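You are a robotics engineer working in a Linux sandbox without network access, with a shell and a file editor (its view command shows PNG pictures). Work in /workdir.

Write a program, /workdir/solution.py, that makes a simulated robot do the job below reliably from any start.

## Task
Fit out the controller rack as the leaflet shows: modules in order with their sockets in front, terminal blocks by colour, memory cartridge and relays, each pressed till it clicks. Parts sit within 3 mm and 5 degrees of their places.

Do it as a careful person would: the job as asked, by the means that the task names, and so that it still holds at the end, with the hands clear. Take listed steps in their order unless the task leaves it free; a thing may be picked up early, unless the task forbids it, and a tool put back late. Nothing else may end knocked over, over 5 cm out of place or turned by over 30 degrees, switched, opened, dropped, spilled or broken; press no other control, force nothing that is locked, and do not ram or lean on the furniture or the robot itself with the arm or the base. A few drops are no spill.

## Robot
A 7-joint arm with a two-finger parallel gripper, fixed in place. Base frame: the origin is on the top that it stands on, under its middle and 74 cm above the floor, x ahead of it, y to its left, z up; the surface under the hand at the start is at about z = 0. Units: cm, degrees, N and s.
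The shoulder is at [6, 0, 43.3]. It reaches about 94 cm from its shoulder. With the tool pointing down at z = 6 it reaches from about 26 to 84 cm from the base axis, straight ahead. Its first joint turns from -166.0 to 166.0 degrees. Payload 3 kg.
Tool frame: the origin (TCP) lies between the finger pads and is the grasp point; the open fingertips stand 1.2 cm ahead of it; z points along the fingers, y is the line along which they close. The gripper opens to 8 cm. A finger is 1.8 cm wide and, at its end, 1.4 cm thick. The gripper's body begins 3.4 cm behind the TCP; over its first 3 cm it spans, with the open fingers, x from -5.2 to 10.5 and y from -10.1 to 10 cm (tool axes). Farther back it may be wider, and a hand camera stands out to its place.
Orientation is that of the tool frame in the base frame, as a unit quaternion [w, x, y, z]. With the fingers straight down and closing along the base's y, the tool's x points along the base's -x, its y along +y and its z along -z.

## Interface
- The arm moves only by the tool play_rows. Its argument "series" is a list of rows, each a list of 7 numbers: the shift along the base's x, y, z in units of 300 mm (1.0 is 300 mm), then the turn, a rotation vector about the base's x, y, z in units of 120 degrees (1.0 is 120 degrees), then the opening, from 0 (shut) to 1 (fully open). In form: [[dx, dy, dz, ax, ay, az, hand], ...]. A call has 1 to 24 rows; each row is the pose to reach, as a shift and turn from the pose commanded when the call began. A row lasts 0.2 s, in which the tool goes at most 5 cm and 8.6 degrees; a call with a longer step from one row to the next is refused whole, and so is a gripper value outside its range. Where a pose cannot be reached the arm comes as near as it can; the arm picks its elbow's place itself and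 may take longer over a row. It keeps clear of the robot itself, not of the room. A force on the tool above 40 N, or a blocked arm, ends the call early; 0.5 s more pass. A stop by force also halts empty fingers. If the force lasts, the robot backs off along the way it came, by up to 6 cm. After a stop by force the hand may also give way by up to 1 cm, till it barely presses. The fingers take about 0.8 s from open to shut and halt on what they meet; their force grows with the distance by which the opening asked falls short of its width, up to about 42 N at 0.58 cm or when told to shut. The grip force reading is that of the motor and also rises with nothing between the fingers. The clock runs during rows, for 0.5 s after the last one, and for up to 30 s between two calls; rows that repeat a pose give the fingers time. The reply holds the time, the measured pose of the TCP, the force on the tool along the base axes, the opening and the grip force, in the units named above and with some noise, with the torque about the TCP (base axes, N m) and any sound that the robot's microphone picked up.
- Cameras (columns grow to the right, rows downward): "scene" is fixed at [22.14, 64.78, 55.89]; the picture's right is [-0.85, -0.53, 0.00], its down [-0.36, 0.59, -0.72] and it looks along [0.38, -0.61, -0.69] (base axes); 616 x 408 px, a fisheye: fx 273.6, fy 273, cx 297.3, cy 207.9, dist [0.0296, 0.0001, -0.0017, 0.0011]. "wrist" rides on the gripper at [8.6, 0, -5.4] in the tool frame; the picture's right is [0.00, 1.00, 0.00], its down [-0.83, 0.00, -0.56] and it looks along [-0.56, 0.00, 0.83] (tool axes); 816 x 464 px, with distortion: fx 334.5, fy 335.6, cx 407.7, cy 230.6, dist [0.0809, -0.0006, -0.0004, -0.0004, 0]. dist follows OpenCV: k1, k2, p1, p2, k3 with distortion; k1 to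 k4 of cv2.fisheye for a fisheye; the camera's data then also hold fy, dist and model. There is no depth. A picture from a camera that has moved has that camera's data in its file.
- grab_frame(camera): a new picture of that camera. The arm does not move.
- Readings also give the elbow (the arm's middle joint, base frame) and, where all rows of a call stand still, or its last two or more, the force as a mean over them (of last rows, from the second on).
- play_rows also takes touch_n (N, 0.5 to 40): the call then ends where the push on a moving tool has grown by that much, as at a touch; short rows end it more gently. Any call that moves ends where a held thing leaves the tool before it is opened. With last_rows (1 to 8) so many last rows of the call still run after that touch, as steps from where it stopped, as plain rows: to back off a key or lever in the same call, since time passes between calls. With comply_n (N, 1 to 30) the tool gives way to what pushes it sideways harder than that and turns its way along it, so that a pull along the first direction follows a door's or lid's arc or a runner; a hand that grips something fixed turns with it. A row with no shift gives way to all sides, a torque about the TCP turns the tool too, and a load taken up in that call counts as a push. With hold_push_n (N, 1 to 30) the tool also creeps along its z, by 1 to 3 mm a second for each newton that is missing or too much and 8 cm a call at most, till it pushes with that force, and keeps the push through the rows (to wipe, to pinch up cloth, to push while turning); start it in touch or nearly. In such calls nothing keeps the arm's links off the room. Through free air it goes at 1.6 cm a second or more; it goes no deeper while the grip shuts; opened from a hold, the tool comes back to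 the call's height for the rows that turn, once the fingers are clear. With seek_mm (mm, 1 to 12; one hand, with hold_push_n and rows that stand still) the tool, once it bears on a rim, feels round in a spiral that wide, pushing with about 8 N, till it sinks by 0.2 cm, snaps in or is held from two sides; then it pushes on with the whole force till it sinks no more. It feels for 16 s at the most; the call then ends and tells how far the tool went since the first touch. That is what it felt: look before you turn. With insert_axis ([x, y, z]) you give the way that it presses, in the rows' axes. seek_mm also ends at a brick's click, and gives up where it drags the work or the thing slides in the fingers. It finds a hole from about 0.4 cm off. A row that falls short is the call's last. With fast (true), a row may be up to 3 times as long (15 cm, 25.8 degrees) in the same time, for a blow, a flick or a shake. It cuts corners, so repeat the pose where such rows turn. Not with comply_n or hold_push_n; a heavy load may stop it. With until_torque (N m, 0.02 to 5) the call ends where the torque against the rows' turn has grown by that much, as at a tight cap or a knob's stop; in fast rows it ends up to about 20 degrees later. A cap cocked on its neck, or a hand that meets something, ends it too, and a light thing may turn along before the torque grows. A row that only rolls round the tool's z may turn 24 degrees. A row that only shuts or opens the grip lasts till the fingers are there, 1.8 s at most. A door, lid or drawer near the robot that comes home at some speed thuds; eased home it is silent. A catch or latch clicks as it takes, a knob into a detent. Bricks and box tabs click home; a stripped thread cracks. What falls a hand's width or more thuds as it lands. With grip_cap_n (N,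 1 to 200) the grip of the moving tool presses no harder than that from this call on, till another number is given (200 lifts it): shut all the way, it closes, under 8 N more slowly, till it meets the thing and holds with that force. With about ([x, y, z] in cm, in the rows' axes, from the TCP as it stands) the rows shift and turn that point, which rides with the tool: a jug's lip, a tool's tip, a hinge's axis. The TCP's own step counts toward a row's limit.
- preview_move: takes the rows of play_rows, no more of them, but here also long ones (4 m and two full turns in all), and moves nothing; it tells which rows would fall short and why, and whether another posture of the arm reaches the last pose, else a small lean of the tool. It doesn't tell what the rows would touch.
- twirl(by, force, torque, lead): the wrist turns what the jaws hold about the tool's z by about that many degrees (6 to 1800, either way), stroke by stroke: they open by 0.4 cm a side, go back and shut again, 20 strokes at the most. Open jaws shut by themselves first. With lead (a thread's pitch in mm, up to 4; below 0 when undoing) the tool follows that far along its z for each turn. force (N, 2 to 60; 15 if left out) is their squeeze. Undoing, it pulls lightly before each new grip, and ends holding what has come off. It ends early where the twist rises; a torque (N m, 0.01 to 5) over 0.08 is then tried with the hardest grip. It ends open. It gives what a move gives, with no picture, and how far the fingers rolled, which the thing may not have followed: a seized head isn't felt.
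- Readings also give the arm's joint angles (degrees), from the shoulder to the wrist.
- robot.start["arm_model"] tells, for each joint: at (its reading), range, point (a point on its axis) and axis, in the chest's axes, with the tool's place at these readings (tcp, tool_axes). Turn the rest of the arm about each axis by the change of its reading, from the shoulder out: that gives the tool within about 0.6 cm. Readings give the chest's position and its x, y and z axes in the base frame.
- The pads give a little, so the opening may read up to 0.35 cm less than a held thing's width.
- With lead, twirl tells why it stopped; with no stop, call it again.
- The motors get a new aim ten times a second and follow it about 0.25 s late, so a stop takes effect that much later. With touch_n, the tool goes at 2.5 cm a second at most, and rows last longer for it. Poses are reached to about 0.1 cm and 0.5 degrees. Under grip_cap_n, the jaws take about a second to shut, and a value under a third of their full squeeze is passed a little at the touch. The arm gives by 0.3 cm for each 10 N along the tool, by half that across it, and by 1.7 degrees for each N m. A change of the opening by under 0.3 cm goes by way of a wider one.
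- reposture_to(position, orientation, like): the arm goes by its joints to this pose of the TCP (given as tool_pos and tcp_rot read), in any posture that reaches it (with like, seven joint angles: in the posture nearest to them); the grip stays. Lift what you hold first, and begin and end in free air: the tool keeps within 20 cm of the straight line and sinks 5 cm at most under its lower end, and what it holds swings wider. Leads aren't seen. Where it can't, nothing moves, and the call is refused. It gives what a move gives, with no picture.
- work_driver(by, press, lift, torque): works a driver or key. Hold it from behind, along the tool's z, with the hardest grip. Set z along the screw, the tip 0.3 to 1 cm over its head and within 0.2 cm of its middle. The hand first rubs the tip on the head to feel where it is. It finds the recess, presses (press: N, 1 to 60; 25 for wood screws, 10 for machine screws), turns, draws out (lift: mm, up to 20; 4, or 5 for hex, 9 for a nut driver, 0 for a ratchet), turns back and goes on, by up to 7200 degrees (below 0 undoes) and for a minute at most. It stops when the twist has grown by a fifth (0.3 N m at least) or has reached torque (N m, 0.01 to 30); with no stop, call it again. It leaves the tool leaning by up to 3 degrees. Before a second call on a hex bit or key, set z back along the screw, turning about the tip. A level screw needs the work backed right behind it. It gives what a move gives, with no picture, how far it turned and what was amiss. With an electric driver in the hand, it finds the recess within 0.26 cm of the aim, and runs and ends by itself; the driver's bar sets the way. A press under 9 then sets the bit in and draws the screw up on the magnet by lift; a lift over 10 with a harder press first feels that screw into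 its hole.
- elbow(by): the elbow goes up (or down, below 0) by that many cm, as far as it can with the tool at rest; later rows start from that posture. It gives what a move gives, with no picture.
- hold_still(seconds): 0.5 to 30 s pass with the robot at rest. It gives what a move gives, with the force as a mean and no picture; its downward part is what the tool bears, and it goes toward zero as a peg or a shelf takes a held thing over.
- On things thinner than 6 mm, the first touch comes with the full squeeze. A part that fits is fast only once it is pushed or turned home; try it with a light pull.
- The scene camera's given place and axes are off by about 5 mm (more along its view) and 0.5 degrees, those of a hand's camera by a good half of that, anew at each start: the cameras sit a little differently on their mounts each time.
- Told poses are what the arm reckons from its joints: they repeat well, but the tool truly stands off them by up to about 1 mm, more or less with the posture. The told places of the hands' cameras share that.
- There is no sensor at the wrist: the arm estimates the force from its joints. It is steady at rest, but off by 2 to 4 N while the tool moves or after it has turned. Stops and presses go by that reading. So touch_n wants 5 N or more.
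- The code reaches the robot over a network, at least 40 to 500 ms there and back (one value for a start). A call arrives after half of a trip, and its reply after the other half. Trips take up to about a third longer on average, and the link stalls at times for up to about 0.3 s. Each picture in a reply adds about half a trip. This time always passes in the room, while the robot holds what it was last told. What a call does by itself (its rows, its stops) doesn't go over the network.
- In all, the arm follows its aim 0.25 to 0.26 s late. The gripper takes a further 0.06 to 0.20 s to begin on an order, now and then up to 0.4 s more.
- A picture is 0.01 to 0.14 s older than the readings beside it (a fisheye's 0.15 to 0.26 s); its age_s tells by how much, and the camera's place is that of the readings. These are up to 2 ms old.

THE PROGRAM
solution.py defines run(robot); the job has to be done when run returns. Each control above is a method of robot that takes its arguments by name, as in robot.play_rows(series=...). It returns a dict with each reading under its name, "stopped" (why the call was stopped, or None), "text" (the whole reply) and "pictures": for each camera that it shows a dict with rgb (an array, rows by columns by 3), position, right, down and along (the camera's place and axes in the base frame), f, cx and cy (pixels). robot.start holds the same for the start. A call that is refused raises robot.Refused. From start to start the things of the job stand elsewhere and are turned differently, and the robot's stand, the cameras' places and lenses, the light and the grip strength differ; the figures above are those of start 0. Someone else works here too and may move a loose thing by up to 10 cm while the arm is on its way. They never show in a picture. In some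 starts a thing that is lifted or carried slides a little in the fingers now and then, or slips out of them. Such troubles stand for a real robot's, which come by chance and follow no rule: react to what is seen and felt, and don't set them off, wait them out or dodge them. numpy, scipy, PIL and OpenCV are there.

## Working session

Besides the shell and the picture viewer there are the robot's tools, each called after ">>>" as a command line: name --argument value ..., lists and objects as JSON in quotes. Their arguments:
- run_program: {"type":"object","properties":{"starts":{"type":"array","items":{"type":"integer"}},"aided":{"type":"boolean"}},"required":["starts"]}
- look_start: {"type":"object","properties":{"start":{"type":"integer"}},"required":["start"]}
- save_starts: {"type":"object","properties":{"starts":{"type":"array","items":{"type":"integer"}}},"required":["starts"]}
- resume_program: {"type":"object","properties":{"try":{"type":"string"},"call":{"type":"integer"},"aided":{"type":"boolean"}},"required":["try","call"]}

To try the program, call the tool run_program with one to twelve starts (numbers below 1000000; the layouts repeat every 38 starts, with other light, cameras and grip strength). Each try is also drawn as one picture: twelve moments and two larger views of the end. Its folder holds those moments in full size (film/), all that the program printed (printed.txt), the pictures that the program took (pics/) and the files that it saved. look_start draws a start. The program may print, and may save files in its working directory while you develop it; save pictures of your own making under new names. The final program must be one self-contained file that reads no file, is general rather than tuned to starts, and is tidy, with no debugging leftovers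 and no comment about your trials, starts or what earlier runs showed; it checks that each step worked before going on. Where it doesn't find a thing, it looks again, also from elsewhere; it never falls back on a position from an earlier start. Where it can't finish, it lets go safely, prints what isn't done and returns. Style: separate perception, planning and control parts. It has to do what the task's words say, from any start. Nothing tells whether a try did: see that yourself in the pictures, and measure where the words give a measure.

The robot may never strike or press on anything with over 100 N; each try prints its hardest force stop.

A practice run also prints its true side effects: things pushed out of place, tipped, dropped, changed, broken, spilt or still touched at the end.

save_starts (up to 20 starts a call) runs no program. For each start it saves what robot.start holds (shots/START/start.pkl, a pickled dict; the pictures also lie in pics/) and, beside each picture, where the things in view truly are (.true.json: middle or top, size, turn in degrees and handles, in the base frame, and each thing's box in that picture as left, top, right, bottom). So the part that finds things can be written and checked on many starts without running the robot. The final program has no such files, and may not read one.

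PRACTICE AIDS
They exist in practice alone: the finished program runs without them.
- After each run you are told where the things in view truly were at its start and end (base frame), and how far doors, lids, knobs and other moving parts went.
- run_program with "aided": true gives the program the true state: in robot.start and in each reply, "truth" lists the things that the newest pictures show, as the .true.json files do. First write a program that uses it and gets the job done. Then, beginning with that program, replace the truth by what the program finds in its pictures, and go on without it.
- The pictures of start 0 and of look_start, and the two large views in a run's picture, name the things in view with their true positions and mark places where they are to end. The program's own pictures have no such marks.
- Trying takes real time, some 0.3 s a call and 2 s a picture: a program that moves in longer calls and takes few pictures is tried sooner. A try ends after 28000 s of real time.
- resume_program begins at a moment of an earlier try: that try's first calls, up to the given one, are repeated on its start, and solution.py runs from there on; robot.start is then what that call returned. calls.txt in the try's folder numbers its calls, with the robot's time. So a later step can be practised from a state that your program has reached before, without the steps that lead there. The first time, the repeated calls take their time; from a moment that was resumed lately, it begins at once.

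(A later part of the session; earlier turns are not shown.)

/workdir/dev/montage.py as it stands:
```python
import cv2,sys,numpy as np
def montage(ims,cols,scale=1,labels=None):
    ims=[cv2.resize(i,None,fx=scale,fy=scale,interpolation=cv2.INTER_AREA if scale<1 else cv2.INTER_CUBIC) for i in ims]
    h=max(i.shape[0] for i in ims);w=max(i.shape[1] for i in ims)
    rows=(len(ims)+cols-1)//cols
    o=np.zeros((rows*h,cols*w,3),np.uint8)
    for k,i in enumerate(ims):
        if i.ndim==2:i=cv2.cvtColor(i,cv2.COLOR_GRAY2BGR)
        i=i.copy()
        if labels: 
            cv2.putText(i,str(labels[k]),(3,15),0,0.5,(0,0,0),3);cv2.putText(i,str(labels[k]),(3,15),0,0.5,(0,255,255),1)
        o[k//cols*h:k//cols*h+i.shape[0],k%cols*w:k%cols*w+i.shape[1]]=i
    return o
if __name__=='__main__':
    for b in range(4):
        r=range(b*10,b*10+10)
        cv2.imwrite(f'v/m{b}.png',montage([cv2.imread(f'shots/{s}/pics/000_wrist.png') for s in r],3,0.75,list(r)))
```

```bash
cd /workdir; cat src/d_control.py src/e_job.py
```

```text
# ======================================================================================
# Control
# ======================================================================================

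ROW_SHIFT_UNIT, ROW_TURN_UNIT, MOST_ROWS = 30.0, 120.0, 24
ARM_STIFFNESS = 24.0  # N per cm, downward
TOUCH, RIM_PUSH, HARDEST_PUSH = 8.0, 18.0, 32.0  # N


class Arm:
    """Moves the robot and keeps its latest readings."""

    def __init__(self, robot):
        self.robot = robot
        self.asked_opening = FULL_OPENING
        self.clicks = 0
        self.read(robot.start)
        self.aim = self.pose  # the commanded pose, from which rows count

    def read(self, reply):
        self.pose = make_pose(Rotation.from_quat(np.roll(reply["tcp_rot"], -1)).as_matrix(), reply["tool_pos"])
        self.joints = np.array(reply["joint angles"], float)
        self.opening = reply["opening"]
        self.force = np.array(reply["contact_force"], float)
        self.stopped = reply["stopped"]
        self.clicks += any("snap" in line for line in reply["text"].splitlines() if line.startswith("heard"))

    def arrive(self, reply, goal):
        """Takes in the reply to a move; tells whether the move reached its goal."""
        self.read(reply)
        self.aim = self.pose if self.stopped else goal
        return self.is_at(goal, 0.3)

    def is_at(self, pose, tolerance):
        distance, angle = pose_gap(self.pose, pose)
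        return distance < tolerance and angle < 1 + 4 * tolerance

    def play(self, poses, **options):
        rows = [[*(pose[:3, 3] - self.aim[:3, 3]) / ROW_SHIFT_UNIT,
                 *turn_vector(pose[:3, :3] @ self.aim[:3, :3].T) / ROW_TURN_UNIT,
                 self.asked_opening / FULL_OPENING] for pose in poses]
        return self.arrive(self.robot.play_rows(series=np.array(rows).tolist(), **options), poses[-1])

    def glide(self, *goals, step=2.5, **options):
        """Goes in straight lines through the poses, by at most `step` a row; tells whether it got to the last."""
        poses = []
        for start, goal in zip((self.aim, *goals), goals):
            shift, spin = goal[:3, 3] - start[:3, 3], turn_vector(goal[:3, :3] @ start[:3, :3].T)
            count = int(max(length(shift) / step, length(spin) / 7)) + 1
            shares = np.arange(1, count + 1)[:, None] / count
            poses.extend(make_pose(turn(shares * spin) @ start[:3, :3], start[:3, 3] + shares * shift))
        return all(self.play(poses[k:k + MOST_ROWS], **options) for k in range(0, len(poses), MOST_ROWS))

    def swing(self, goal, joints):
        """Goes by the joints to a pose in the given posture; tells whether it got there."""
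        orientation = np.roll(Rotation.from_matrix(goal[:3, :3]).as_quat(), 1)
        reply = self.robot.reposture_to(position=goal[:3, 3].tolist(), orientation=orientation.tolist(),
                                        like=joints.tolist())
        return self.arrive(reply, goal)

    def set_opening(self, opening):
        if opening != self.asked_opening:
            self.asked_opening = opening
            self.play([self.aim])

    def press_home(self, goal, push):
        """Lowers the held part to its seat, feels for the socket if need be and pushes; tells whether it clicked."""
        clicks, idle = self.clicks, self.force[2]

        def height():
            return self.pose[2, 3] - goal[2, 3]

        def bear(force):
            self.glide(shifted(self.aim, (self.pose[2, 3] - force / ARM_STIFFNESS - self.aim[2, 3]) * Z), step=0.15)

        self.glide(goal, step=0.25, touch_n=RIM_PUSH)
        note("   down", self.pose[:3, 3] - goal[:3, 3], self.force - idle * Z, self.clicks - clicks)
        if self.clicks == clicks and RIM_HEIGHT < height() < RIM_HEIGHT + 0.7:
            self.play([self.aim] * 3, hold_push_n=10, seek_mm=2, insert_axis=(-Z).tolist())
            self.aim = self.pose
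            note("   seek", self.pose[:3, 3] - goal[:3, 3], self.force - idle * Z, self.clicks - clicks)
        for force in (push, push + 8):
            if self.clicks == clicks and height() < RIM_HEIGHT + 0.1 and self.opening > 0.3:
                bear(min(force + ARM_STIFFNESS * max(height(), 0), HARDEST_PUSH))
                note("   push", self.pose[:3, 3] - goal[:3, 3], self.force - idle * Z, self.clicks - clicks)
        if self.force[2] - idle > 4:
            bear(2)
        return self.clicks > clicks

    def photograph(self):
        """A wrist picture at rest, with the tool's pose and the opening."""
        self.read(self.robot.hold_still(seconds=0.5))
        return self.robot.grab_frame(camera="wrist")["pictures"]["wrist"], self.pose, self.opening
# ======================================================================================
# The job
# ======================================================================================

# Views of the rack from all sides: the place looked at (rack frame), the distance, the camera's side and its slant.
SURVEY = (((0, 7, 0), 46, Y, 3), ((9, 1, 0), 30, Y + X / 2, 12), ((0, 0, 0), 24, X, 22), ((-8, 2, 0), 29, -Y, 18),
          ((0, 0, 0), 20, -Y - X / 2, 28))


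class Job:
    """Takes the parts one by one to their seats, checking each step by sight, touch and sound."""

    def __init__(self, robot):
        self.robot, self.arm = robot, Arm(robot)
        self.steps = make_steps()
        self.camera = Camera(robot.start["pictures"]["wrist"], self.arm.pose, self.arm.opening)
        self.scene = Scene(self.camera, [part for step in self.steps for part in step])
        self.kinematics = Kinematics(robot.start)
        self.planner = Planner(self.kinematics, self.scene)
        self.grasp = None  # of the held part
        self.failed = []  # tool poses that did not work out for the part at hand

    def travel(self, goal, posture):
        arm, held = self.arm, self.scene.held
        load = Thing(held.shape, invert(self.grasp.hold)) if held else None
        vias = self.planner.route(arm.joints, posture, arm.opening, load)
        if vias is None:
            note("no route")
            return False
        for pose, joints in [(self.kinematics.forward(via[None])[0][0], via) for via in vias] + [(goal, posture)]:
            try:
                if not arm.swing(pose, joints):
                    note("swing short", pose[:3, 3], arm.pose[:3, 3], joints, arm.joints)
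                    return False
            except self.robot.Refused:
                note("refused", arm.pose[:3, 3], pose[:3, 3], joints.round())
                count = 2 + int(abs(joints - arm.joints).max() / 20)
                for step in [*self.kinematics.forward(np.linspace(arm.joints, joints, count))[0][1:-1], pose]:
                    if not arm.glide(step):
                        return False
        return True

    def look(self):
        view = View(self.camera, *self.arm.photograph())
        note("look", len(LOG), self.arm.pose[:3, 3])
        return view

    def look_at(self, target, distance, side, slant):
        if self.arm.asked_opening < FULL_OPENING and self.arm.pose[2, 3] > 12:
            self.arm.set_opening(FULL_OPENING)
        for tool, posture in self.planner.viewpoints(target, distance, side, slant, self.arm.joints):
            if self.travel(tool, posture):
                if self.arm.asked_opening < FULL_OPENING:
                    self.arm.set_opening(FULL_OPENING)
                return self.look()
        return None

    def survey(self):
        """Finds the rack, the leaflet and the parts, and calibrates the camera; tells whether it could."""
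        scene, views, sightings = self.scene, [], []

        def add(view):
            pose = find_rack(view, scene.known(scene.rack)) if view else None
            views.extend([view] if view else [])
            if pose is not None:
                sightings.append((view, pose))
                scene.rack.pose = levelled(pose)

        add(View(self.camera, self.robot.start["pictures"]["wrist"], self.arm.pose, self.arm.opening))
        for azimuth in (35, 70, 0, -35, 105, -70):
            if not sightings:
                outward = turn(Z * azimuth) @ X
                add(self.look_at(52 * outward, 52, -outward, 12))
        if not sightings:
            return False
        for count, (place, distance, side, slant) in enumerate(2 * SURVEY):
            if count < len(SURVEY) or len(sightings) < 4:
                rack = scene.rack.pose @ BOTH_ENDS[count // len(SURVEY)]
                add(self.look_at(apply(rack, place), distance, rack[:3, :3] @ side, slant))
                if scene.leaflet.pose is None:
                    scene.leaflet.pose = find_leaflet(views, scene.rack, scene.known())
        scene.rack.pose = calibrate(self.camera, sightings)
        scene.leaflet.pose = find_leaflet(views, scene.rack, scene.known(scene.leaflet))
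        note("rack", len(sightings), scene.rack.pose[:3, 3], "leaflet", None if scene.leaflet.pose is None else scene.leaflet.pose[:3, 3])
        for view in views:
            scene.observe(view)
        return True

    def find(self, parts, thorough):
        """Looks round till the parts are all located, first where they were last seen; tells whether they are."""
        rack = self.scene.rack.pose
        looks = [(part.last_place, distance, side) for part in parts if part.last_place is not None
                 for distance, side in ((30, -Y), (38, Y))]
        looks += [(apply(rack, (x, y, 0)), 36, side) for x, y, side in ((-20, 4, -Y), (20, 4, -Y), (22, -6, -X))]
        if thorough:
            looks += [(apply(rack, (x, y, 0)), 30, side)
                      for y, side in ((-14, -Y), (12, Y)) for x in (-34, -12, 12, 34)]
        for target, distance, side in looks:
            if any(part.pose is None for part in parts):
                view = self.look_at(target, distance, rack[:3, :3] @ side, 18)
                if view:
                    self.scene.observe(view)
        return all(part.pose is not None for part in parts)

    def hover_over(self, part, may_seat):
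        """Brings the open hand over the part and sees it from there; returns the transfer to carry out, or None."""
        arm, scene, view = self.arm, self.scene, None
        for _ in range(8):
            strays = [other for other in scene.missing() if other.last_place is not None]
            if strays or part.pose is None:
                self.find(strays, thorough=False)
                if not self.find([part], thorough=True):
                    return None
                for other in scene.missing():
                    other.last_place = None
                view = None
            plan = self.planner.fetch(part, may_seat, arm.joints, self.failed)
            if plan is None:
                return None
            note("plan", part.name, "%.1f" % plan.cost, plan.seats, plan.grasp.hold[:3, 3], plan.grasp.hold[:3, 1], plan.grasp.hold[:3, 2], plan.grasp.opening, plan.pick.posture.round())
            distance, angle = pose_gap(arm.pose, plan.pick.hover)
            near = view is not None and distance < 2.5 and angle < 18
            if near or plan.grasp.opening < arm.asked_opening:
                arm.set_opening(plan.grasp.opening)
            if near:
                return plan
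            view = None
            if self.travel(plan.pick.hover, plan.pick.posture):
                arm.set_opening(plan.grasp.opening)
                view = self.look()
                scene.observe(view)
                if part.seen_in is not view:
                    note("not confirmed", part.name)
                    part.lose()
            else:
                self.failed.append(plan.pick.contact)
        return None

    def pick_up(self, part, plan):
        """Goes down from the hover, grips the part and lifts it; tells whether it is held."""
        arm, grasp = self.arm, plan.grasp
        if arm.glide(plan.pick.hover, plan.pick.contact, step=0.45, touch_n=TOUCH):
            arm.set_opening(0)
            note("   grip", arm.opening, "%.2f" % grasp.width, arm.pose[:3, 3] - plan.pick.contact[:3, 3], arm.force)
            if grasp.width - GRIP_GIVE < arm.opening < grasp.opening - 0.2:
                hold = grasp.hold @ invert(plan.pick.contact) @ arm.pose
                self.grasp = grasp._replace(hold=squared(part.shape, hold) if arm.opening < grasp.width + 0.3 else hold)
                self.scene.held = part
                part.lose()
            else:
                arm.set_opening(grasp.opening)
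        if not self.scene.held:
            self.failed.append(plan.pick.contact)
        arm.glide(plan.pick.hover, step=1.2)
        return self.still_held()

    def still_held(self):
        """Checks the grip; a part that has slipped out is to be looked for under the hand."""
        part = self.scene.held
        if part and self.arm.opening < self.grasp.width - GRIP_GIVE:
            note("SLIPPED", part.name, self.arm.pose[:3, 3], self.arm.opening)
            part.pose, self.scene.held = self.arm.pose, None
            part.lose()
        return self.scene.held is not None

    def look_in_hand(self):
        """Measures how the part sits in the fingers; returns the view, or None if it no longer sits as it did."""
        view, part, hold = self.look(), self.scene.held, self.grasp.hold
        if not self.still_held():
            return None
        grip = self.scene.locate_held(view, invert(hold))
        if grip is not None:
            self.grasp = self.grasp._replace(hold=invert(grip))
        part.pose = view.tool @ invert(self.grasp.hold)
        self.scene.observe(view)
        distance, angle = pose_gap(hold, self.grasp.hold)
        return view if distance < 0.3 and angle < 3 else None

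    def deliver(self, part, may_seat):
        """Brings the held part to its seat, or sets it down on the table if it can't be seated as it is held."""
        for attempt in range(7):
            part.pose = self.arm.pose @ invert(self.grasp.hold)
            plan = self.planner.transfer(part, self.grasp.select(np.newaxis), may_seat and attempt < 3, self.arm.joints, self.failed)
            if plan is None:
                break
            note("deliver", part.name, "%.1f" % plan.cost, plan.seats, plan.place.hover[:3, 3], plan.place.posture.round())
            if self.travel(plan.place.hover, plan.place.posture):
                (self.insert if plan.seats else self.set_down)(part, plan)
            else:
                self.failed.append(plan.place.contact)
            if not self.still_held():
                return
        raise Stuck(f"found no way to put down the {part.name}")

    def insert(self, part, plan):
        arm, scene = self.arm, self.scene
        view = self.look_in_hand()
        if view is None:
            return
        goal = scene.locate_rack(view) @ invert(scene.rack.pose) @ plan.target @ self.grasp.hold
        hover = shifted(goal, (arm.aim[2, 3] - goal[2, 3]) * Z)
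        if arm.glide(hover, shifted(goal, 1.3 * Z), step=0.5, touch_n=TOUCH) and arm.press_home(goal, part.push):
            part.seated = True
            self.release(part, plan.target)
        arm.glide(shifted(arm.aim, (hover[2, 3] + 1 - arm.aim[2, 3]) * Z), step=1.5)

    def set_down(self, part, plan):
        arm = self.arm
        if self.look_in_hand() is None:
            return
        goal = plan.target @ self.grasp.hold
        arm.glide(shifted(goal, (arm.aim[2, 3] - goal[2, 3]) * Z), goal, step=0.25, touch_n=TOUCH)
        note("   set", arm.pose[:3, 3] - goal[:3, 3], arm.force)
        if self.still_held() and arm.is_at(goal, 0.5):
            self.release(part, part.shape.resting(nearest_rest(plan.target[:3, :3]), apply(plan.target, part.shape.middle), 0))
        arm.glide(shifted(arm.aim, PICK_HOVER * Z), step=1.5)

    def release(self, part, pose):
        self.arm.set_opening(self.grasp.opening)
        part.pose, part.sighting, self.scene.held = pose, np.inf, None

    def move(self, part, may_seat):
        """One transfer of the part; tells whether there was a way to try."""
        plan = self.hover_over(part, may_seat)
        if plan and self.pick_up(part, plan):
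            self.deliver(part, plan.seats)
        return plan is not None

    def fit(self, part):
        self.failed = []
        for _ in range(5):
            if part.seated or not self.move(part, may_seat=True):
                break

    def inspect(self):
        """Looks the fitted parts over; returns those that don't sit right."""
        scene, verdicts = self.scene, {part: [] for part in self.scene.parts if part.seated}
        for side in (X / 2 - Y, -X - Y, X + Y):
            if all(True in verdict for verdict in verdicts.values()):
                break
            view = self.look_at(scene.rack.middle + 4 * Z, 26, scene.rack.pose[:3, :3] @ side, 20)
            for part, verdict in verdicts.items():
                verdict.append(scene.sits_right(part, view) if view else None)
        return [part for part, verdict in verdicts.items() if False in verdict and True not in verdict]

    def carry_out(self):
        scene = self.scene
        if not self.survey():
            raise Stuck("did not find the rack")
        self.find(scene.parts, thorough=False)
        for part in scene.parts:
            if part.reversible and part.pose is not None and self.planner.will_be_hemmed_in(part, self.arm.joints):
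                note("hemmed in", part.name)
                self.move(part, may_seat=False)
        for step in self.steps:
            for part in 2 * step:
                self.fit(part)
            if not all(part.seated for part in step):
                break
        for part in self.inspect():
            part.seated = False


class Stuck(Exception):
    """The job can't go on."""


def run(robot):
    job = Job(robot)
    try:
        job.carry_out()
    except Stuck as reason:
        print(f"Stopped: {reason}.")
    left = [part.name for part in job.scene.parts if not part.seated]
    print(f"Not fitted: {', '.join(left)}." if left else "All parts are fitted.")
```

```bash
cd /workdir; cat src/b_perception.py | head -330
```

```text
# ======================================================================================
# Perception
# ======================================================================================

# For each coloured tone: its hue, the hue's tolerance and the saturation from which it counts.
HUES = {RED: (0, 10, 0.28), ORANGE: (22, 10, 0.42), YELLOW: (47, 11, 0.44), GREEN: (132, 30, 0.18),
        BLUE: (225, 18, 0.26)}
TABLE_CHROMA = np.array([0.19, -0.19], np.float32)  # log red/green and log blue/green
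EDGE_STEP = 0.5  # px between the samples across an edge
LIKELY, SURE = 1.05, 1.4  # qualities of a match
SLIDES = (-1, -0.5, 0, 0.5, 1), (-0.5, 0, 0.5, 1), (-36, -24, -12, 0, 12, 24, 36)  # along the tool's x and z, about its y


def sample(image, pixels, interpolation=cv2.INTER_LINEAR):
    """The image's values at a grid of pixel places."""
    return cv2.remap(image, pixels.astype(np.float32), None, interpolation, borderMode=cv2.BORDER_REPLICATE)


class Camera:
    """The wrist camera: its lens, its place on the tool and its colour balance."""

    def __init__(self, picture, tool, opening):
        self.height, self.width = picture["rgb"].shape[:2]
        self.focal = np.array([picture["f"], picture.get("fy", picture["f"])], float)
        self.centre = np.array([picture["cx"], picture["cy"]], float)
        self.distortion = np.array(picture.get("dist", np.zeros(5)), float)
        axes = np.column_stack([picture[key] for key in ("right", "down", "along")])
        self.mount = invert(tool) @ make_pose(turn(turn_vector(axes)), picture["position"])
        shanks = [[(0.5, side * (opening / 2 + y), z) for y in np.linspace(1.3, 1.7, 9)]
                  for side in (-1, 1) for z in np.linspace(-2.0, -1.5, 9)]
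        pixels = self.project(apply(invert(self.mount), shanks))
        white = np.median(sample(np.asarray(picture["rgb"], np.float32), pixels), axis=(0, 1)) + 1
        self.gains = (white.mean() / white).astype(np.float32)
        self.table_chroma, self.table_value = TABLE_CHROMA, float(white.mean())

    def project(self, points):
        """Pixels of points in the camera's frame; those behind it land far outside the picture."""
        flat = points[..., :2] / np.maximum(points[..., 2:], 1e-3)
        flat = flat / np.maximum(length(flat)[..., None] / 2.5, 1)
        x, y = flat[..., 0], flat[..., 1]
        k1, k2, p1, p2, k3 = self.distortion
        r2 = x * x + y * y
        radial = 1 + r2 * (k1 + r2 * (k2 + r2 * k3))
        bent = np.stack([x * radial + 2 * p1 * x * y + p2 * (r2 + 2 * x * x),
                         y * radial + p1 * (r2 + 2 * y * y) + 2 * p2 * x * y], -1)
        return bent * self.focal + self.centre

    def rays(self, pixels):
        bent = (np.asarray(pixels, float).reshape(-1, 1, 2) - self.centre) / self.focal
        flat = cv2.undistortPoints(bent, np.eye(3), self.distortion).reshape(-1, 2)
        return unit(np.column_stack([flat, np.ones(len(flat))]))

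    def tone_maps(self, image):
        """For each tone, how well each pixel of a balanced image shows it (0 to 255)."""
        smooth = cv2.GaussianBlur(image, (0, 0), 0.9) + 1
        hue, saturation, value = cv2.split(cv2.cvtColor(smooth, cv2.COLOR_RGB2HSV))
        chroma = np.log(smooth[..., ::2] / smooth[..., 1:2])
        table = length(chroma[::4, ::4] - TABLE_CHROMA) < 0.09
        if table.mean() > 0.08:
            self.table_chroma = np.median(chroma[::4, ::4][table], axis=0)
            self.table_value = float(np.median(value[::4, ::4][table]))
        brightness = np.log(value / self.table_value)
        brownness = chroma @ self.table_chroma / (self.table_chroma @ self.table_chroma)
        grey = ramp(brownness, 0.7, 0.5) * ramp(saturation, 0.38, 0.26)
        bright = 1 / (1 + np.exp(-(brightness + 0.22) / 0.16))
        black = ramp(brightness, -0.7, -1.0) * ramp(saturation, 0.55, 0.4)
        maps = {tone: ramp(abs((hue - centre + 180) % 360 - 180), 1.3 * width, 0.7 * width)
                * ramp(saturation, least, least + 0.12) for tone, (centre, width, least) in HUES.items()}
        maps[LIGHT] = grey * np.sqrt(bright)
        maps[DARK] = np.maximum(grey * np.sqrt(1 - bright), black)
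        maps[BLACK] = np.maximum(grey * (1 - bright), black)
        maps[SHADE] = 1 - bright
        maps[TABLE] = ramp(length(chroma - self.table_chroma), 0.16, 0.09) * (1 - black)
        maps[ANY] = np.full_like(value, 0.5)
        return np.stack([(255 * maps[tone]).astype(np.uint8) for tone in range(ANY + 1)])


class View:
    """One wrist picture with the tool pose at which it was taken."""

    def __init__(self, camera, picture, tool, opening):
        self.camera, self.tool = camera, tool
        self.image = np.asarray(picture["rgb"], np.float32) * camera.gains
        self.maps = camera.tone_maps(self.image)
        self.fingers = [Thing(FINGER, pose) for pose in finger_poses(tool, opening)]

    @property
    def pose(self):
        return self.tool @ self.camera.mount

    @property
    def eye(self):
        return self.pose[:3, 3]

    def project(self, points):
        return self.camera.project(apply(invert(self.pose), points))

    def rays(self, pixels):
        return self.camera.rays(pixels) @ self.pose[:3, :3].T

    def contains(self, pixels, border=0):
        limit = np.array([self.camera.width, self.camera.height]) - 1 - border
        return ((pixels >= border) & (pixels <= limit)).all(-1)

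    def shows(self, tones, pixels):
        """How well the pixels show the tones, from 0 to 1."""
        columns = np.clip(np.rint(pixels[..., 0]), 0, self.camera.width - 1).astype(int)
        rows = np.clip(np.rint(pixels[..., 1]), 0, self.camera.height - 1).astype(int)
        return self.maps[tones, rows, columns] / np.float32(255)

    def depth_of(self, things, rays):
        """Distance along each ray to the fingers or the nearest of the things."""
        eye = self.eye
        return np.min([thing.trace(eye, rays)[0] for thing in [*self.fingers, *things]], axis=0)

    def sees(self, points, things):
        offsets = points - self.eye
        return self.contains(self.project(points)) & (self.depth_of(things, unit(offsets)) > length(offsets))

    def scale_at(self, point):
        """Pixels per cm."""
        return self.camera.focal[0] / max((point - self.eye) @ self.pose[:3, 2], 4.0)


def tone_weights(shape, tones, covered):
    """For a drawn shape, weights that reward each tone where it is due, and punish the body's tone around it."""
    width = max(2, round(0.11 * np.sqrt(covered.sum())))
    rim = cv2.dilate(covered.astype(np.uint8), np.ones((2 * width + 1,) * 2, np.uint8)).astype(bool) & ~covered
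    weights = {tone: (tones == tone) / np.sqrt((tones == tone).sum() + 0.1 * covered.sum() + 1)
               for tone in set(shape.tones) - {ANY}}
    weights[shape.tones[0]] = weights[shape.tones[0]] - rim / np.sqrt(rim.sum() + 1)
    total = sum(abs(weight).sum() for weight in weights.values()) + 1e-9
    return {tone: (weight / total).astype(np.float32) for tone, weight in weights.items()}


def agreement(thing, view, others, samples=64):
    """How well the picture's tones agree with the thing (-1 to 1), and the share of it that is in sight."""
    eye = view.eye
    ahead = unit(thing.middle - eye)
    right = unit(np.cross(view.pose[:3, 1], ahead))
    steps = np.linspace(-1.25, 1.25, samples) * thing.shape.radius
    points = thing.middle + steps[None, :, None] * right + steps[:, None, None] * np.cross(ahead, right)
    rays, pixels = unit(points - eye).reshape(-1, 3), view.project(points)
    inside = view.contains(pixels)
    if not inside.any():
        return 0.0, 0.0
    depth, tones = (a.reshape(inside.shape) for a in thing.trace(eye, rays))
    covered = np.isfinite(depth)
    behind = view.depth_of(others, rays).reshape(inside.shape)
    open_ = inside & (behind > np.where(covered, depth - 0.3, length(thing.middle - eye)))
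    score = seen = 0.0
    for tone, weight in tone_weights(thing.shape, tones, covered).items():
        score += (weight * (2 * view.shows(tone, pixels) - 1))[open_].sum()
        seen += abs(weight)[open_].sum()
    return score / (seen + 1e-6), (open_ & covered).sum() / max(covered.sum(), 1)


def search(shape, rotations, view, place, level, reach, others, count=1):
    """Slides drawings of the shape over a level around a place; returns the best (score, pose) pairs."""
    eye = view.eye
    centre = np.array([place[0], place[1], level + shape.size.min() / 2])
    stretch = min(length(centre - eye) / max(eye[2] - centre[2], 1), 2.5) if shape.radius < 10 else 1
    cell = min(shape.radius * np.sqrt(stretch) / 15, 0.6)
    inner, outer = int(1.25 * shape.radius * stretch / cell), int(reach / cell)
    steps = cell * np.arange(-inner - outer, inner + outer + 1)
    points = centre + steps[None, :, None] * X + steps[:, None, None] * Y
    pixels = view.project(points)
    open_ = view.sees(points.reshape(-1, 3), others).reshape(pixels.shape[:2])
    evidence = {tone: ((sample(view.maps[tone], pixels) / 127.5 - 1) * open_).astype(np.float32)
                for tone in set(shape.tones) - {ANY}}
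    window = points[outer:outer + 2 * inner + 1, outer:outer + 2 * inner + 1]
    rays = unit(window - eye).reshape(-1, 3)
    found = []
    for rotation in rotations:
        pose = shape.resting(rotation, place, level)
        depth, tones = (a.reshape(window.shape[:2]) for a in Thing(shape, pose).trace(eye, rays))
        scores = sum(cv2.matchTemplate(evidence[tone], weight, cv2.TM_CCORR)
                     for tone, weight in tone_weights(shape, tones, np.isfinite(depth)).items())
        _, best, _, (column, row) = cv2.minMaxLoc(scores)
        found.append((best, shifted(pose, cell * np.array([column - outer, row - outer, 0]))))
    distinct = []
    for score, pose in sorted(found, key=lambda pair: -pair[0]):
        if len(distinct) < count and all(pose_gap(pose, other)[1] > 25 for _, other in distinct):
            distinct.append((score, pose))
    return distinct


def visible_edges(thing, view, others):
    """Edge pieces in sight: their points, pixels, half spans and normals in the picture, and the tones beside them."""
    middles, spans, first, second, rounding = thing.shape.edges()
    eye = view.eye
    towards = unit(apply(invert(thing.pose), eye) - middles)
    a, b = (towards * first).sum(1, keepdims=True), (towards * second).sum(1, keepdims=True)
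    outward = unit(np.where(a * b < 0, first * abs(b) + second * abs(a), first + second))
    points = apply(thing.pose, middles + rounding[:, None] * (outward - first - second))
    spans = spans @ thing.pose[:3, :3].T
    pixels = view.project(points)
    along = (view.project(points + spans) - view.project(points - spans)) / 2
    least, most = np.minimum(a, b)[:, 0], np.maximum(a, b)[:, 0]
    keep = np.flatnonzero(view.contains(pixels, 5) & (length(along) > 0.6) & (most > 0.08)
                          & ((least < 0) | (least > 0.2)))
    if len(keep):
        offsets = apply(thing.pose, middles[keep]) - eye
        keep = keep[thing.trace(eye, unit(offsets))[0] > length(offsets) - 0.06]
    if not len(keep):
        return None
    points, pixels, along = points[keep], pixels[keep], along[keep]
    normals = unit(along[:, ::-1] * (1, -1))
    clear, tones = np.ones(len(keep), bool), []
    for side in (-1, 1):
        tones.append(thing.trace(eye, view.rays(pixels + side * 1.5 * normals))[1])
        clear &= view.depth_of(others, view.rays(pixels + side * 2.5 * normals)) > length(points - eye) - 0.3
    return [array[clear] for array in (points, pixels, along, normals, *tones)] if clear.any() else None


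def edge_evidence(thing, view, others, offsets, pivot, axes):
    """For each edge piece in sight: how it moves with the pose, and the contrast and merit at each offset across it."""
    edges = visible_edges(thing, view, others)
    if edges is None:
        return None
    points, pixels, along, normals, before, after = edges
    wide = np.concatenate([offsets[0] - EDGE_STEP * np.arange(3, 0, -1), offsets,
                           offsets[-1] + EDGE_STEP * np.arange(1, 4)])
    line = pixels[:, None] + wide[None, :, None] * normals[:, None]
    colours = np.mean([sample(view.image, line + k * along[:, None], cv2.INTER_CUBIC)
                       for k in np.linspace(-0.9, 0.9, 5)], axis=0)
    contrast = length(colours[:, 5:-1] + colours[:, 4:-2] - colours[:, 2:-4] - colours[:, 1:-5]) / 2
    change = view.shows(after[:, None], line) - view.shows(before[:, None], line)
    fitting = np.clip(0.4 + 1.5 * (change[:, 6:] - change[:, :-6]), 0.05, 1)
    strength = np.maximum(contrast - 3, 0)
    slope = np.column_stack([((view.project(points + 0.01 * axis) - pixels) * normals).sum(1) / 0.01
                             for axis in np.eye(3)])
    motion = np.hstack([slope @ axes, np.radians(np.cross(points - pivot, slope)) @ axes])
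    return motion, contrast, fitting * strength / (strength + 12)


def coarse_step(motion, merit, offsets, spread):
    """The pose change, drawn from within the spread, that lays the most edge pieces on likely edges."""
    random = np.random.default_rng(0)
    rows = np.arange(0, len(motion), 1 + len(motion) // 250)
    best = np.zeros(6)
    for narrowing, blur in ((1, 2.5), (0.35, 1.5), (0.12, 1.0)):
        soft = cv2.GaussianBlur(merit[rows].astype(np.float32), (15, 1), blur)
        steps = np.vstack([best, best + narrowing * spread * random.standard_normal((2000, 6))])
        columns = np.rint((steps @ motion[rows].T - offsets[0]) / EDGE_STEP).astype(int)
        within = np.clip(columns, 0, len(offsets) - 1)
        scores = (soft[np.arange(len(rows)), within] * (within == columns)).mean(1)
        best = steps[(scores - 0.002 * ((steps / spread) ** 2).sum(1)).argmax()]
    return best


def fit_edges(thing, views, spread, others, axes=np.eye(3)):
    """Refines a pose on the edges in the views; returns it with the share of edge pieces that were found.

    `spread` is the uncertainty of the given pose: three shifts along `axes` and three turns about them.
    """
    spread = np.maximum(np.array(spread, float), 1e-4)
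    pivot = thing.middle
    scale = max(view.scale_at(pivot) for view in views)
    first_reach = np.clip(2 * scale * (spread[:3].max() + np.radians(spread[3:].max()) * thing.shape.radius / 2), 4, 30)

    def changed(by):
        rotation = turn(axes @ by[3:])
        return make_pose(rotation, pivot + axes @ by[:3] - rotation @ pivot) @ thing.pose

    change, support = np.zeros(6), 0.0
    for stage, reach in enumerate((int(first_reach), 4, 3)):
        offsets = np.arange(-reach, reach + 0.1, EDGE_STEP)
        moved = Thing(thing.shape, changed(change))
        evidence = [edge_evidence(moved, view, others, offsets, moved.middle, axes) for view in views]
        evidence = [found for found in evidence if found is not None]
        if not evidence:
            return thing.pose, 0.0
        motion, contrast, merit = (np.vstack(column) for column in zip(*evidence))
        left, middle, right = contrast[:, :-2], contrast[:, 1:-1], contrast[:, 2:]
        peaks = merit[:, 1:-1] * ((middle > left) & (middle >= right))
        places = offsets[1:-1] + EDGE_STEP * np.clip((right - left) / (2 * abs(2 * middle - left - right) + 1e-6), -1, 1)
        step = coarse_step(motion, merit, offsets, spread) if stage == 0 else np.zeros(6)
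        rows = np.arange(len(motion))
        for tolerance in (1.5, 1.0, 0.7):
            misses = places - (motion @ step)[:, None]
            weights = peaks / (1 + (misses / tolerance) ** 2) ** 1.5
            chosen = weights.argmax(1)
            weighted = 2 * motion.T * weights[rows, chosen]
            step = np.linalg.solve(weighted @ motion + np.diag(spread ** -2),
                                   weighted @ places[rows, chosen] - change / spread ** 2)
        change += step
        support = ((abs(misses[rows, chosen]) < 1.0) & (peaks[rows, chosen] > 0.08)).sum() / (len(rows) + 3)
    return changed(change), support


def headings(step, full=360):
    return [turn(Z * angle) for angle in np.arange(0, full, step)]


def ground_point(view, pixel, level):
    ray = view.rays(pixel)[0]
    return view.eye + ray * (level - view.eye[2]) / min(ray[2], -0.1)


def judge(shape, pose, view, spread, others, axes=np.eye(3)):
    """Fits a pose to a view; returns how good the match is (0 to 2) and the fitted pose."""
    pose, support = fit_edges(Thing(shape, pose), [view], spread, others, axes)
    score, seen = agreement(Thing(shape, pose), view, others)
    return (score + support) * ramp(seen, 0.1, 0.5), pose


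def best_of(matches):
    return max(matches, key=lambda match: match[0], default=(0.0, None))


def find_rack(view, others):
    """The rack's pose as it appears in the view, or None if the view doesn't show it well."""
    for _, rough in search(RACK, headings(5), view, ground_point(view, view.camera.centre, 0), 0, 55, others, count=3):
        rotations = [turn(Z * angle) @ rough[:3, :3] for angle in (-4, -2, 0, 2, 4)]
        rough = search(RACK, rotations, view, rough[:3, 3], 0, 3, others)[0][1]
        fits = [fit_edges(Thing(RACK, rough @ ends), [view], (0.5, 0.5, 0.3, 0, 0, 1.2), others)[0]
                for ends in BOTH_ENDS]
        quality, pose = best_of(judge(RACK, fit, view, (0.15, 0.15, 0.3, 0.6, 0.6, 0.4), others) for fit in fits)
        if quality > SURE:
            return pose
    return None


def calibrate(camera, sightings):
    """Finds the camera's true mount from (view, apparent rack pose) pairs; returns the rack's true pose."""
    marks = np.array([(x, y, 1) for x in (-11, 11) for y in (-3, 3)], float)
    seen = [(view.tool, apply(invert(view.pose) @ pose, marks)) for view, pose in sightings]
    rough = levelled(sightings[-1][1])
```

```bash
cd /workdir; cat src/b_perception.py | tail -n +331; cat dev/sum.sh dev/replay.py dev/u.py; ls runs | tail -20
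```

```text
    def unpack(values):
        return (camera.mount @ make_pose(turn(values[3:6]), values[:3]),
                rough @ make_pose(turn(Z * values[9]), values[6:9]))

    def errors(values):
        mount, rack = unpack(values)
        misses = [(apply(tool @ mount, points) - apply(rack, marks)).ravel() / (0.002 * length(points).mean())
                  for tool, points in seen]
        return np.concatenate(misses + [values[:6] / 0.5, [rack[2, 3] / 0.04]])

    camera.mount, rack_pose = unpack(least_squares(errors, np.zeros(10), loss="soft_l1").x)
    return rack_pose


def find_leaflet(views, rack, others):
    """The pose of the leaflet, which stands behind the rack and faces it, or None."""
    others = [*others, Thing(Shape([box(90, (-90, 7), (0, 0.5))]), rack.pose)]
    rotations = [turn(Z * angle) @ rack.pose[:3, :3] for angle in range(-30, 31, 2)]
    rough = [search(LEAFLET_FOOT, rotations, view, apply(rack.pose, (0, 25, 0)), 0, 30, others)[0] for view in views]
    grid = np.stack(np.meshgrid(np.arange(-60, 60.1, 0.5), np.arange(0.5, 12, 0.5), 0), -1)[:, :, 0]
    best = 0.45, None
    for _, foot in sorted(rough, key=lambda pair: -pair[0])[:3]:
        pose = foot @ make_pose(LEAFLET_LEAN, (0, 0, 0.15))
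        points = apply(pose, grid)
        paper = sum((view.shows(LIGHT, view.project(points)) - 0.3)
                    * view.sees(points.reshape(-1, 3), others).reshape(grid.shape[:2]) for view in views)
        covered = np.convolve(paper.sum(0), np.ones(int(2 * LEAFLET.size[0])), "same")
        pose = pose @ make_pose(position=grid[0, covered.argmax()] * X)
        for spread in ((1, 0.5, 0, 0, 0, 1.5), (0.4, 0.2, 0.1, 0.5, 0, 0.5)):
            pose, support = fit_edges(Thing(LEAFLET, pose), views, spread, others, foot[:3, :3])
        if support > best[0]:
            best = support, pose
    return best[1]


def unexplained_patches(view, known):
    """For each tone, the (pixel, area in px) of the patches that no known thing accounts for."""
    stride = 3
    pixels = np.stack(np.meshgrid(np.arange(1, view.camera.width, stride), np.arange(1, view.camera.height, stride)), -1)
    rays, eye = view.rays(pixels), view.eye
    nearest, due = np.full(len(rays), np.inf), np.full(len(rays), TABLE)
    for thing in [*view.fingers, *known]:
        depth, tones = thing.trace(eye, rays)
        due[depth < nearest] = tones[depth < nearest]
        nearest = np.minimum(nearest, depth)
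    due = due.reshape(pixels.shape[:2])
    greys = (LIGHT, DARK, BLACK)
    patches = {}
    for tone in (*HUES, LIGHT, BLACK):
        alike = (tone,) if tone in HUES else greys
        explained = cv2.dilate(np.isin(due, (*alike, SHADE, ANY)).astype(np.uint8), np.ones((5, 5), np.uint8))
        shown = np.max([view.shows(other, pixels) for other in alike], axis=0) > 0.55
        mask = cv2.morphologyEx((shown & (explained == 0)).astype(np.uint8), cv2.MORPH_CLOSE, np.ones((3, 3), np.uint8))
        mask = cv2.morphologyEx(mask, cv2.MORPH_OPEN, np.ones((2, 2), np.uint8))
        _, _, stats, centres = cv2.connectedComponentsWithStats(mask)
        patches[tone] = [(stride * centre, stride ** 2 * area) for centre, area in zip(centres[1:], stats[1:, 4])]
    return patches


class Scene:
    """What is known of the room, kept up to date from each view."""

    def __init__(self, camera, parts):
        self.camera, self.parts = camera, parts
        self.rack, self.leaflet, self.stand = Thing(RACK), Thing(LEAFLET), Thing(ROBOT_STAND, np.eye(4))
        self.held = None
        self.spots = np.array(list(itertools.product(range(-30, 31, 3), range(-24, 19, 3), [0])), float)
        self.bare = np.zeros(len(self.spots), bool)

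    def known(self, besides=None):
        things = (self.rack, self.leaflet, self.stand, *self.parts)
        return [thing for thing in things if thing.pose is not None and thing is not besides]

    def loose(self):
        return [part for part in self.parts if not part.seated and part is not self.held]

    def missing(self):
        return [part for part in self.loose() if part.pose is None]

    def obstacles(self, besides=None):
        """The known things, with the leaflet's stand or, while that is not found, all the room where it may be."""
        if self.rack.pose is None:
            tall = Thing(Shape([box(150, 150, (0, 26))]), np.eye(4))
        elif self.leaflet.pose is None:
            tall = Thing(Shape([box(40, (0, 30), (-17, 0))]), self.rack.pose @ make_pose(LEAFLET_LEAN, (0, 13, 0)))
        else:
            tall = Thing(LEAFLET_WITH_STAND, self.leaflet.pose)
        return [*self.known(besides), tall]

    def hidden(self, point, eyes, besides=None):
        """For each place of the camera, whether a known thing stands between it and the point."""
        offsets = eyes - point
        depths = np.array([thing.trace(point, unit(offsets))[0] for thing in self.known(besides)])
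        return ((depths > 0.5) & (depths < length(offsets))).any(0)

    def open_ground(self):
        return X * 50 if self.rack.pose is None else apply(self.rack.pose, (0, -12, 0))

    def bare_spots(self):
        """Places where bare table was seen, and for each the share of such places around it."""
        spots = self.spots[self.bare]
        around = (length(spots[:, None] - spots) < 14).sum(1)
        return apply(self.rack.pose, spots), around / around.max(initial=1)

    def with_all_seated_but(self, last):
        """A copy of the scene as it will be when only that part is left."""
        future = copy.copy(self)
        future.parts = [copy.copy(part) for part in self.parts if part is not last]
        for part in future.parts:
            part.pose = part.seats(self.rack.pose)[0]
        return future

    def observe(self, view):
        """Follows the loose parts that the view shows where they were, and looks in it for the others."""
        for part in self.loose():
            if part.pose is not None:
                self.follow(part, view)
        for small in (False, True):
            wanted = [part for part in self.loose() if part.seen_in is not view and part.reversible == small]
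            patches = unexplained_patches(view, self.known()) if wanted else {}
            for part in sorted(wanted, key=lambda part: (part.pose is not None, -part.sighting)):
                self.discover(part, view, patches[part.shape.tones[0]])
        spots = apply(self.rack.pose, self.spots)
        shown = view.sees(spots, self.known())
        around = spots[:, None] + 1.5 * CORNER_SIGNS * (1, 1, 0)
        self.bare[shown] = view.shows(TABLE, view.project(around[shown])).mean(1) > 0.7

    def follow(self, part, view):
        others = self.known(part)
        score, seen = agreement(part, view, others)
        if seen < 0.4:
            return
        quality, pose = judge(part.shape, part.pose, view, (0.25, 0.25, 0, 0, 0, 4), others)
        if not part.reversible:
            straight, reversed_ = (agreement(Thing(part.shape, pose @ end), view, others)[0] for end in BOTH_ENDS)
            if reversed_ > straight + 0.05:
                quality, pose = quality + reversed_ - straight, pose @ HALF_TURN
        fallen = quarter_turns_from_upright(pose) > 0
        if (quality < SURE or fallen) and seen > 0.75:
            credit = -0.08 if fallen else 0.15 * (quality > LIKELY)
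            quality, pose = best_of([(quality + credit, pose), self.match(part, view, part.middle, 2.5)])
        if quality > LIKELY:
            self.record(part, view, pose, quality)
        elif score < 0 and seen > 0.7:
            part.lose()

    def discover(self, part, view, patches):
        matches = []
        for pixel, area in sorted(patches, key=lambda patch: -patch[1]):
            place = ground_point(view, pixel, part.shape.size.min() / 2)
            size = np.sqrt(area) / view.scale_at(place)
            if (len(matches) < (6 if part.pose is None else 2) and 0.45 * part.shape.radius < size < 15 and length(place - self.rack.middle) < 60
                    and view.sees(place[None], [thing for thing in self.known() if thing.shape.radius > 20])[0]):
                matches.append(self.match(part, view, place, 1 + 0.7 * size))
        quality, pose = best_of(matches)
        if quality > (LIKELY + 0.1 if part.pose is None else SURE + 0.1):
            middle = apply(pose, part.shape.middle)
            if all(length(other.middle - middle) > 1 for other in self.known(part)):
                self.record(part, view, pose, quality)

    def match(self, part, view, point, reach):
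        """The best (quality, pose) of the part, resting in any way on any surface near the line of sight to a point."""
        shape, others = part.shape, self.known(part)
        places = []
        for level in RESTING_LEVELS:
            place = ground_point(view, view.project(point), level + shape.size.mean() / 2)
            if level == 0 or (abs(self.heights_around(place, 0.7 * shape.radius) - level) < 0.15).any():
                places.append((place, level))
        upright = headings(12, 180 if part.reversible else 360)
        fallen = [heading @ side for heading in headings(12)
                  for side in [*ON_A_SIDE[:2 if part.reversible else 4], UPSIDE_DOWN]]
        matches = []
        for rotations, handicap in ((upright, 0), (fallen, 0.08 + 0.14 * ramp(view.scale_at(point), 22, 14))):
            rough = [found for place, level in places
                     for found in search(shape, rotations, view, place, level, reach, others, count=4) if found[0] > 0]
            for _, pose in sorted(rough, key=lambda found: -found[0])[:6]:
                quality, pose = judge(shape, pose, view, (0.25, 0.25, 0, 0, 0, 7), others)
                matches.append((quality - handicap, pose))
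            if not rough or best_of(matches)[0] > SURE:
                break
        return best_of(matches)

    def heights_around(self, place, radius):
        """Heights of the rack and the seated parts around a place."""
        above = place * (1, 1, 0) + 500 * Z
        steps = np.linspace(-radius, radius, 5)
        rays = unit(np.array(list(itertools.product(steps, steps, [-500]))))
        fixed = [self.rack, *(part for part in self.parts if part.seated)]
        return np.maximum(500 - np.min([thing.trace(above, rays)[0] for thing in fixed], axis=0), 0)

    def record(self, part, view, pose, quality):
        """Takes over a newly seen pose, unless it only repeats one that was seen better."""
        there = Thing(part.shape, pose)
        seen = agreement(there, view, self.known(part))[1]
        sighting = length(there.middle - view.eye) * (1 + 3 * ramp(quality, SURE, LIKELY)) / seen ** 2
        if sighting > 350:
            return
        if part.pose is None or sighting < 1.3 * part.sighting or (
                length(apply(pose, part.shape.corners) - apply(part.pose, part.shape.corners)).max() > sighting / 60):
            note("record", part.name, "%.2f %.0f" % (quality, sighting), apply(pose, part.shape.middle), turn_vector(pose[:3, :3]).round()) if part.pose is None or pose_gap(pose, part.pose)[0] > 0.3 or pose_gap(pose, part.pose)[1] > 8 else 0
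            part.pose, part.sighting = pose, sighting
        part.seen_in = view

    def locate_held(self, view, grip):
        """Where the held part sits in the tool frame, given where it sat before it perhaps slid; None if it isn't seen."""
        shape, others = self.held.shape, self.known(self.held)

        def refined(pose, shift, angle):
            return judge(shape, pose, view, (shift, 0.03, 0.7 * shift, 0.25, angle, 0.25), others, view.tool[:3, :3])

        quality, pose = refined(view.tool @ grip, 0.1, 0.5)
        if quality < SURE + 0.3:
            x, z, angle = np.array(list(itertools.product(*SLIDES))).T[..., None]
            slid = view.tool @ make_pose(turn(angle * Y), x * X + z * Z) @ grip
            rough = sorted(slid, key=lambda guess: -agreement(Thing(shape, guess), view, [], 32)[0])[:8]
            better = best_of(refined(refined(guess, 0.4, 5)[1], 0.15, 2) for guess in [pose, *rough])
            note("  slid? %.2f %.2f" % (quality, better[0]), *np.round(pose_gap(pose, better[1]), 2))
            quality, pose = best_of([(quality + 0.15, pose), better])
        note("  in hand %.2f" % quality, (invert(view.tool) @ pose @ invert(grip))[:3, 3], turn_vector((invert(view.tool) @ pose @ invert(grip))[:3, :3]))
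        return invert(view.tool) @ pose if quality > LIKELY + 0.1 else None

    def sits_right(self, part, view):
        """Whether the view shows the part in its seat; None if it shows too little of it."""
        others, seat = self.known(part), part.pose
        if agreement(part, view, others)[1] < 0.3:
            return None
        pose, support = fit_edges(part, [view], (0.1, 0.1, 0.1, 1, 1, 1), others)
        score = agreement(Thing(part.shape, pose), view, others)[0]
        distance, angle = pose_gap(pose, seat, part.shape.middle)
        note("  check", part.name, "%.2f %.2f  %.2f %.1f" % (score, support, distance, angle))
        return bool(score + support > LIKELY - 0.2 and distance < 0.3 and angle < 5)

    def locate_rack(self, view):
        """The rack's pose as this view shows it, which cancels the arm's small errors in this posture."""
        seated = [part for part in self.parts if part.seated]
        boxes = RACK.boxes + [(centre + part.seat, *rest) for part in seated for centre, *rest in part.shape.boxes]
        others = [thing for thing in self.known(self.rack) if thing not in seated]
        pose, support = fit_edges(Thing(Shape(boxes), self.rack.pose), [view], (0.1, 0.1, 0.05, 0.1, 0.1, 0.2), others)
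        note("  rack %.2f" % support, apply(invert(self.rack.pose) @ pose, self.held.seat) - self.held.seat)
        return pose if support > 0.4 else self.rack.pose
cd /workdir/runs; for d in $1*; do echo "== $d $(tail -n1 $d/debug.txt) grips $(grep -c '   grip' $d/debug.txt) downs $(grep -c '   down' $d/debug.txt) seeks $(grep -c '   seek' $d/debug.txt) sets $(grep -c '   set' $d/debug.txt)"
grep -n "SLIP\|not conf\|no route\|refused\|short\|hemmed\|Error\|limit" $d/debug.txt | cut -c1-110
grep -n "in hand" $d/debug.txt | tr -d '[]' | awk '{if ($5*$5+$6*$6+$7*$7>0.04 || $9*$9>4 || $4<1.2) print}'; done
from u import *
import importlib.util
class Halt(BaseException): pass
def module(run):
    spec=importlib.util.spec_from_file_location('old',f'/workdir/runs/{run}/solution.py');m=importlib.util.module_from_spec(spec);spec.loader.exec_module(m)
    m.note=lambda *a:None; m.LOG=[]; return m
def replay(run,upto,m=None,verbose=False):
    m=m or module(run); st,log=load(run)
    if verbose: m.note=print
    class R:
        start=st
        class Refused(Exception): pass
        def __getattr__(s,name):
            def call(**kw):
                i=len(m.LOG)
                if i>=min(upto,len(log)): raise Halt
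                assert log[i][0]==name,(i,name,log[i][0]); m.LOG.append(0)
                if isinstance(log[i][2],str): raise R.Refused(log[i][2])
                return log[i][2]
            return call
    j=m.Job(R())
    try: j.carry_out()
    except Halt: pass
    return j,m
import pickle,cv2,numpy as np,sys,json,glob,os
sys.path.insert(0,'/workdir/dev');sys.path.insert(0,'/workdir')
from montage import montage
np.set_printoptions(precision=3,suppress=True,linewidth=160)
def L(run,n): return pickle.load(open(f'/workdir/runs/{run}/{n}.pkl','rb'))['pictures']['wrist']
def bgr(p): return np.ascontiguousarray(p['rgb'][...,::-1])
def proj(p,X):
    X=np.asarray(X,float);d=X-p['position'];z=d@p['along'];x=d@p['right']/z;y=d@p['down']/z
    k1,k2,p1,p2,k3=p['dist'];r=x*x+y*y;f=1+k1*r+k2*r*r+k3*r**3
    return np.stack([p['cx']+p['f']*(x*f+2*p1*x*y+p2*(r+2*x*x)),p['cy']+p['fy']*(y*f+p1*(r+2*y*y)+2*p2*x*y)],-1)
def rect(p,c,ex,ey,w,h,res):
    u=(np.arange(int(w*res))+.5)/res-w/2;v=(np.arange(int(h*res))+.5)/res-h/2
    X=np.array(c,float)+u[None,:,None]*np.array(ex)-v[:,None,None]*np.array(ey)
    m=proj(p,X).astype(np.float32)
    return cv2.remap(bgr(p),m[...,0],m[...,1],cv2.INTER_CUBIC)
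def top(p,c,yaw,w,h,res):
    a=np.radians(yaw);return rect(p,c,[np.cos(a),np.sin(a),0],[-np.sin(a),np.cos(a),0],w,h,res)
def unpack(r):
    if isinstance(r,dict) and r.get('pictures'):
        r=dict(r);p=dict(r['pictures']['wrist']);p['rgb']=cv2.imdecode(p['rgb'],1);r['pictures']={'wrist':p}
    return r
def load(run):
    st,log=pickle.load(open(f'/workdir/runs/{run}/log.pkl','rb'))
    return unpack(st),[(n,k,unpack(r),t) for n,k,r,t in log]
def shots(run):
    """(picture, tool, opening, call number) of each picture"""
    from basic import quat_R
    st,log=load(run);out=[];s=st
    def pose(s):
        T=np.eye(4);T[:3,:3]=quat_R(s['tcp_rot']);T[:3,3]=s['tool_pos'];return T
    out.append((st['pictures']['wrist'],pose(st),st['opening'],0))
    for i,(n,k,r,t) in enumerate(log):
        if isinstance(r,str): continue
        if 'tool_pos' in r: s=r
        if r.get('pictures'): out.append((r['pictures']['wrist'],pose(s),s['opening'],i+1))
    return out
008_start34
008_start6
008_start8
009_start0
009_start7
010_start0
010_start18
010_start5
011_start0
011_start1
011_start14
011_start16
011_start19
011_start25
011_start27
011_start35
011_start36
011_start4
011_start8
011_start9
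```

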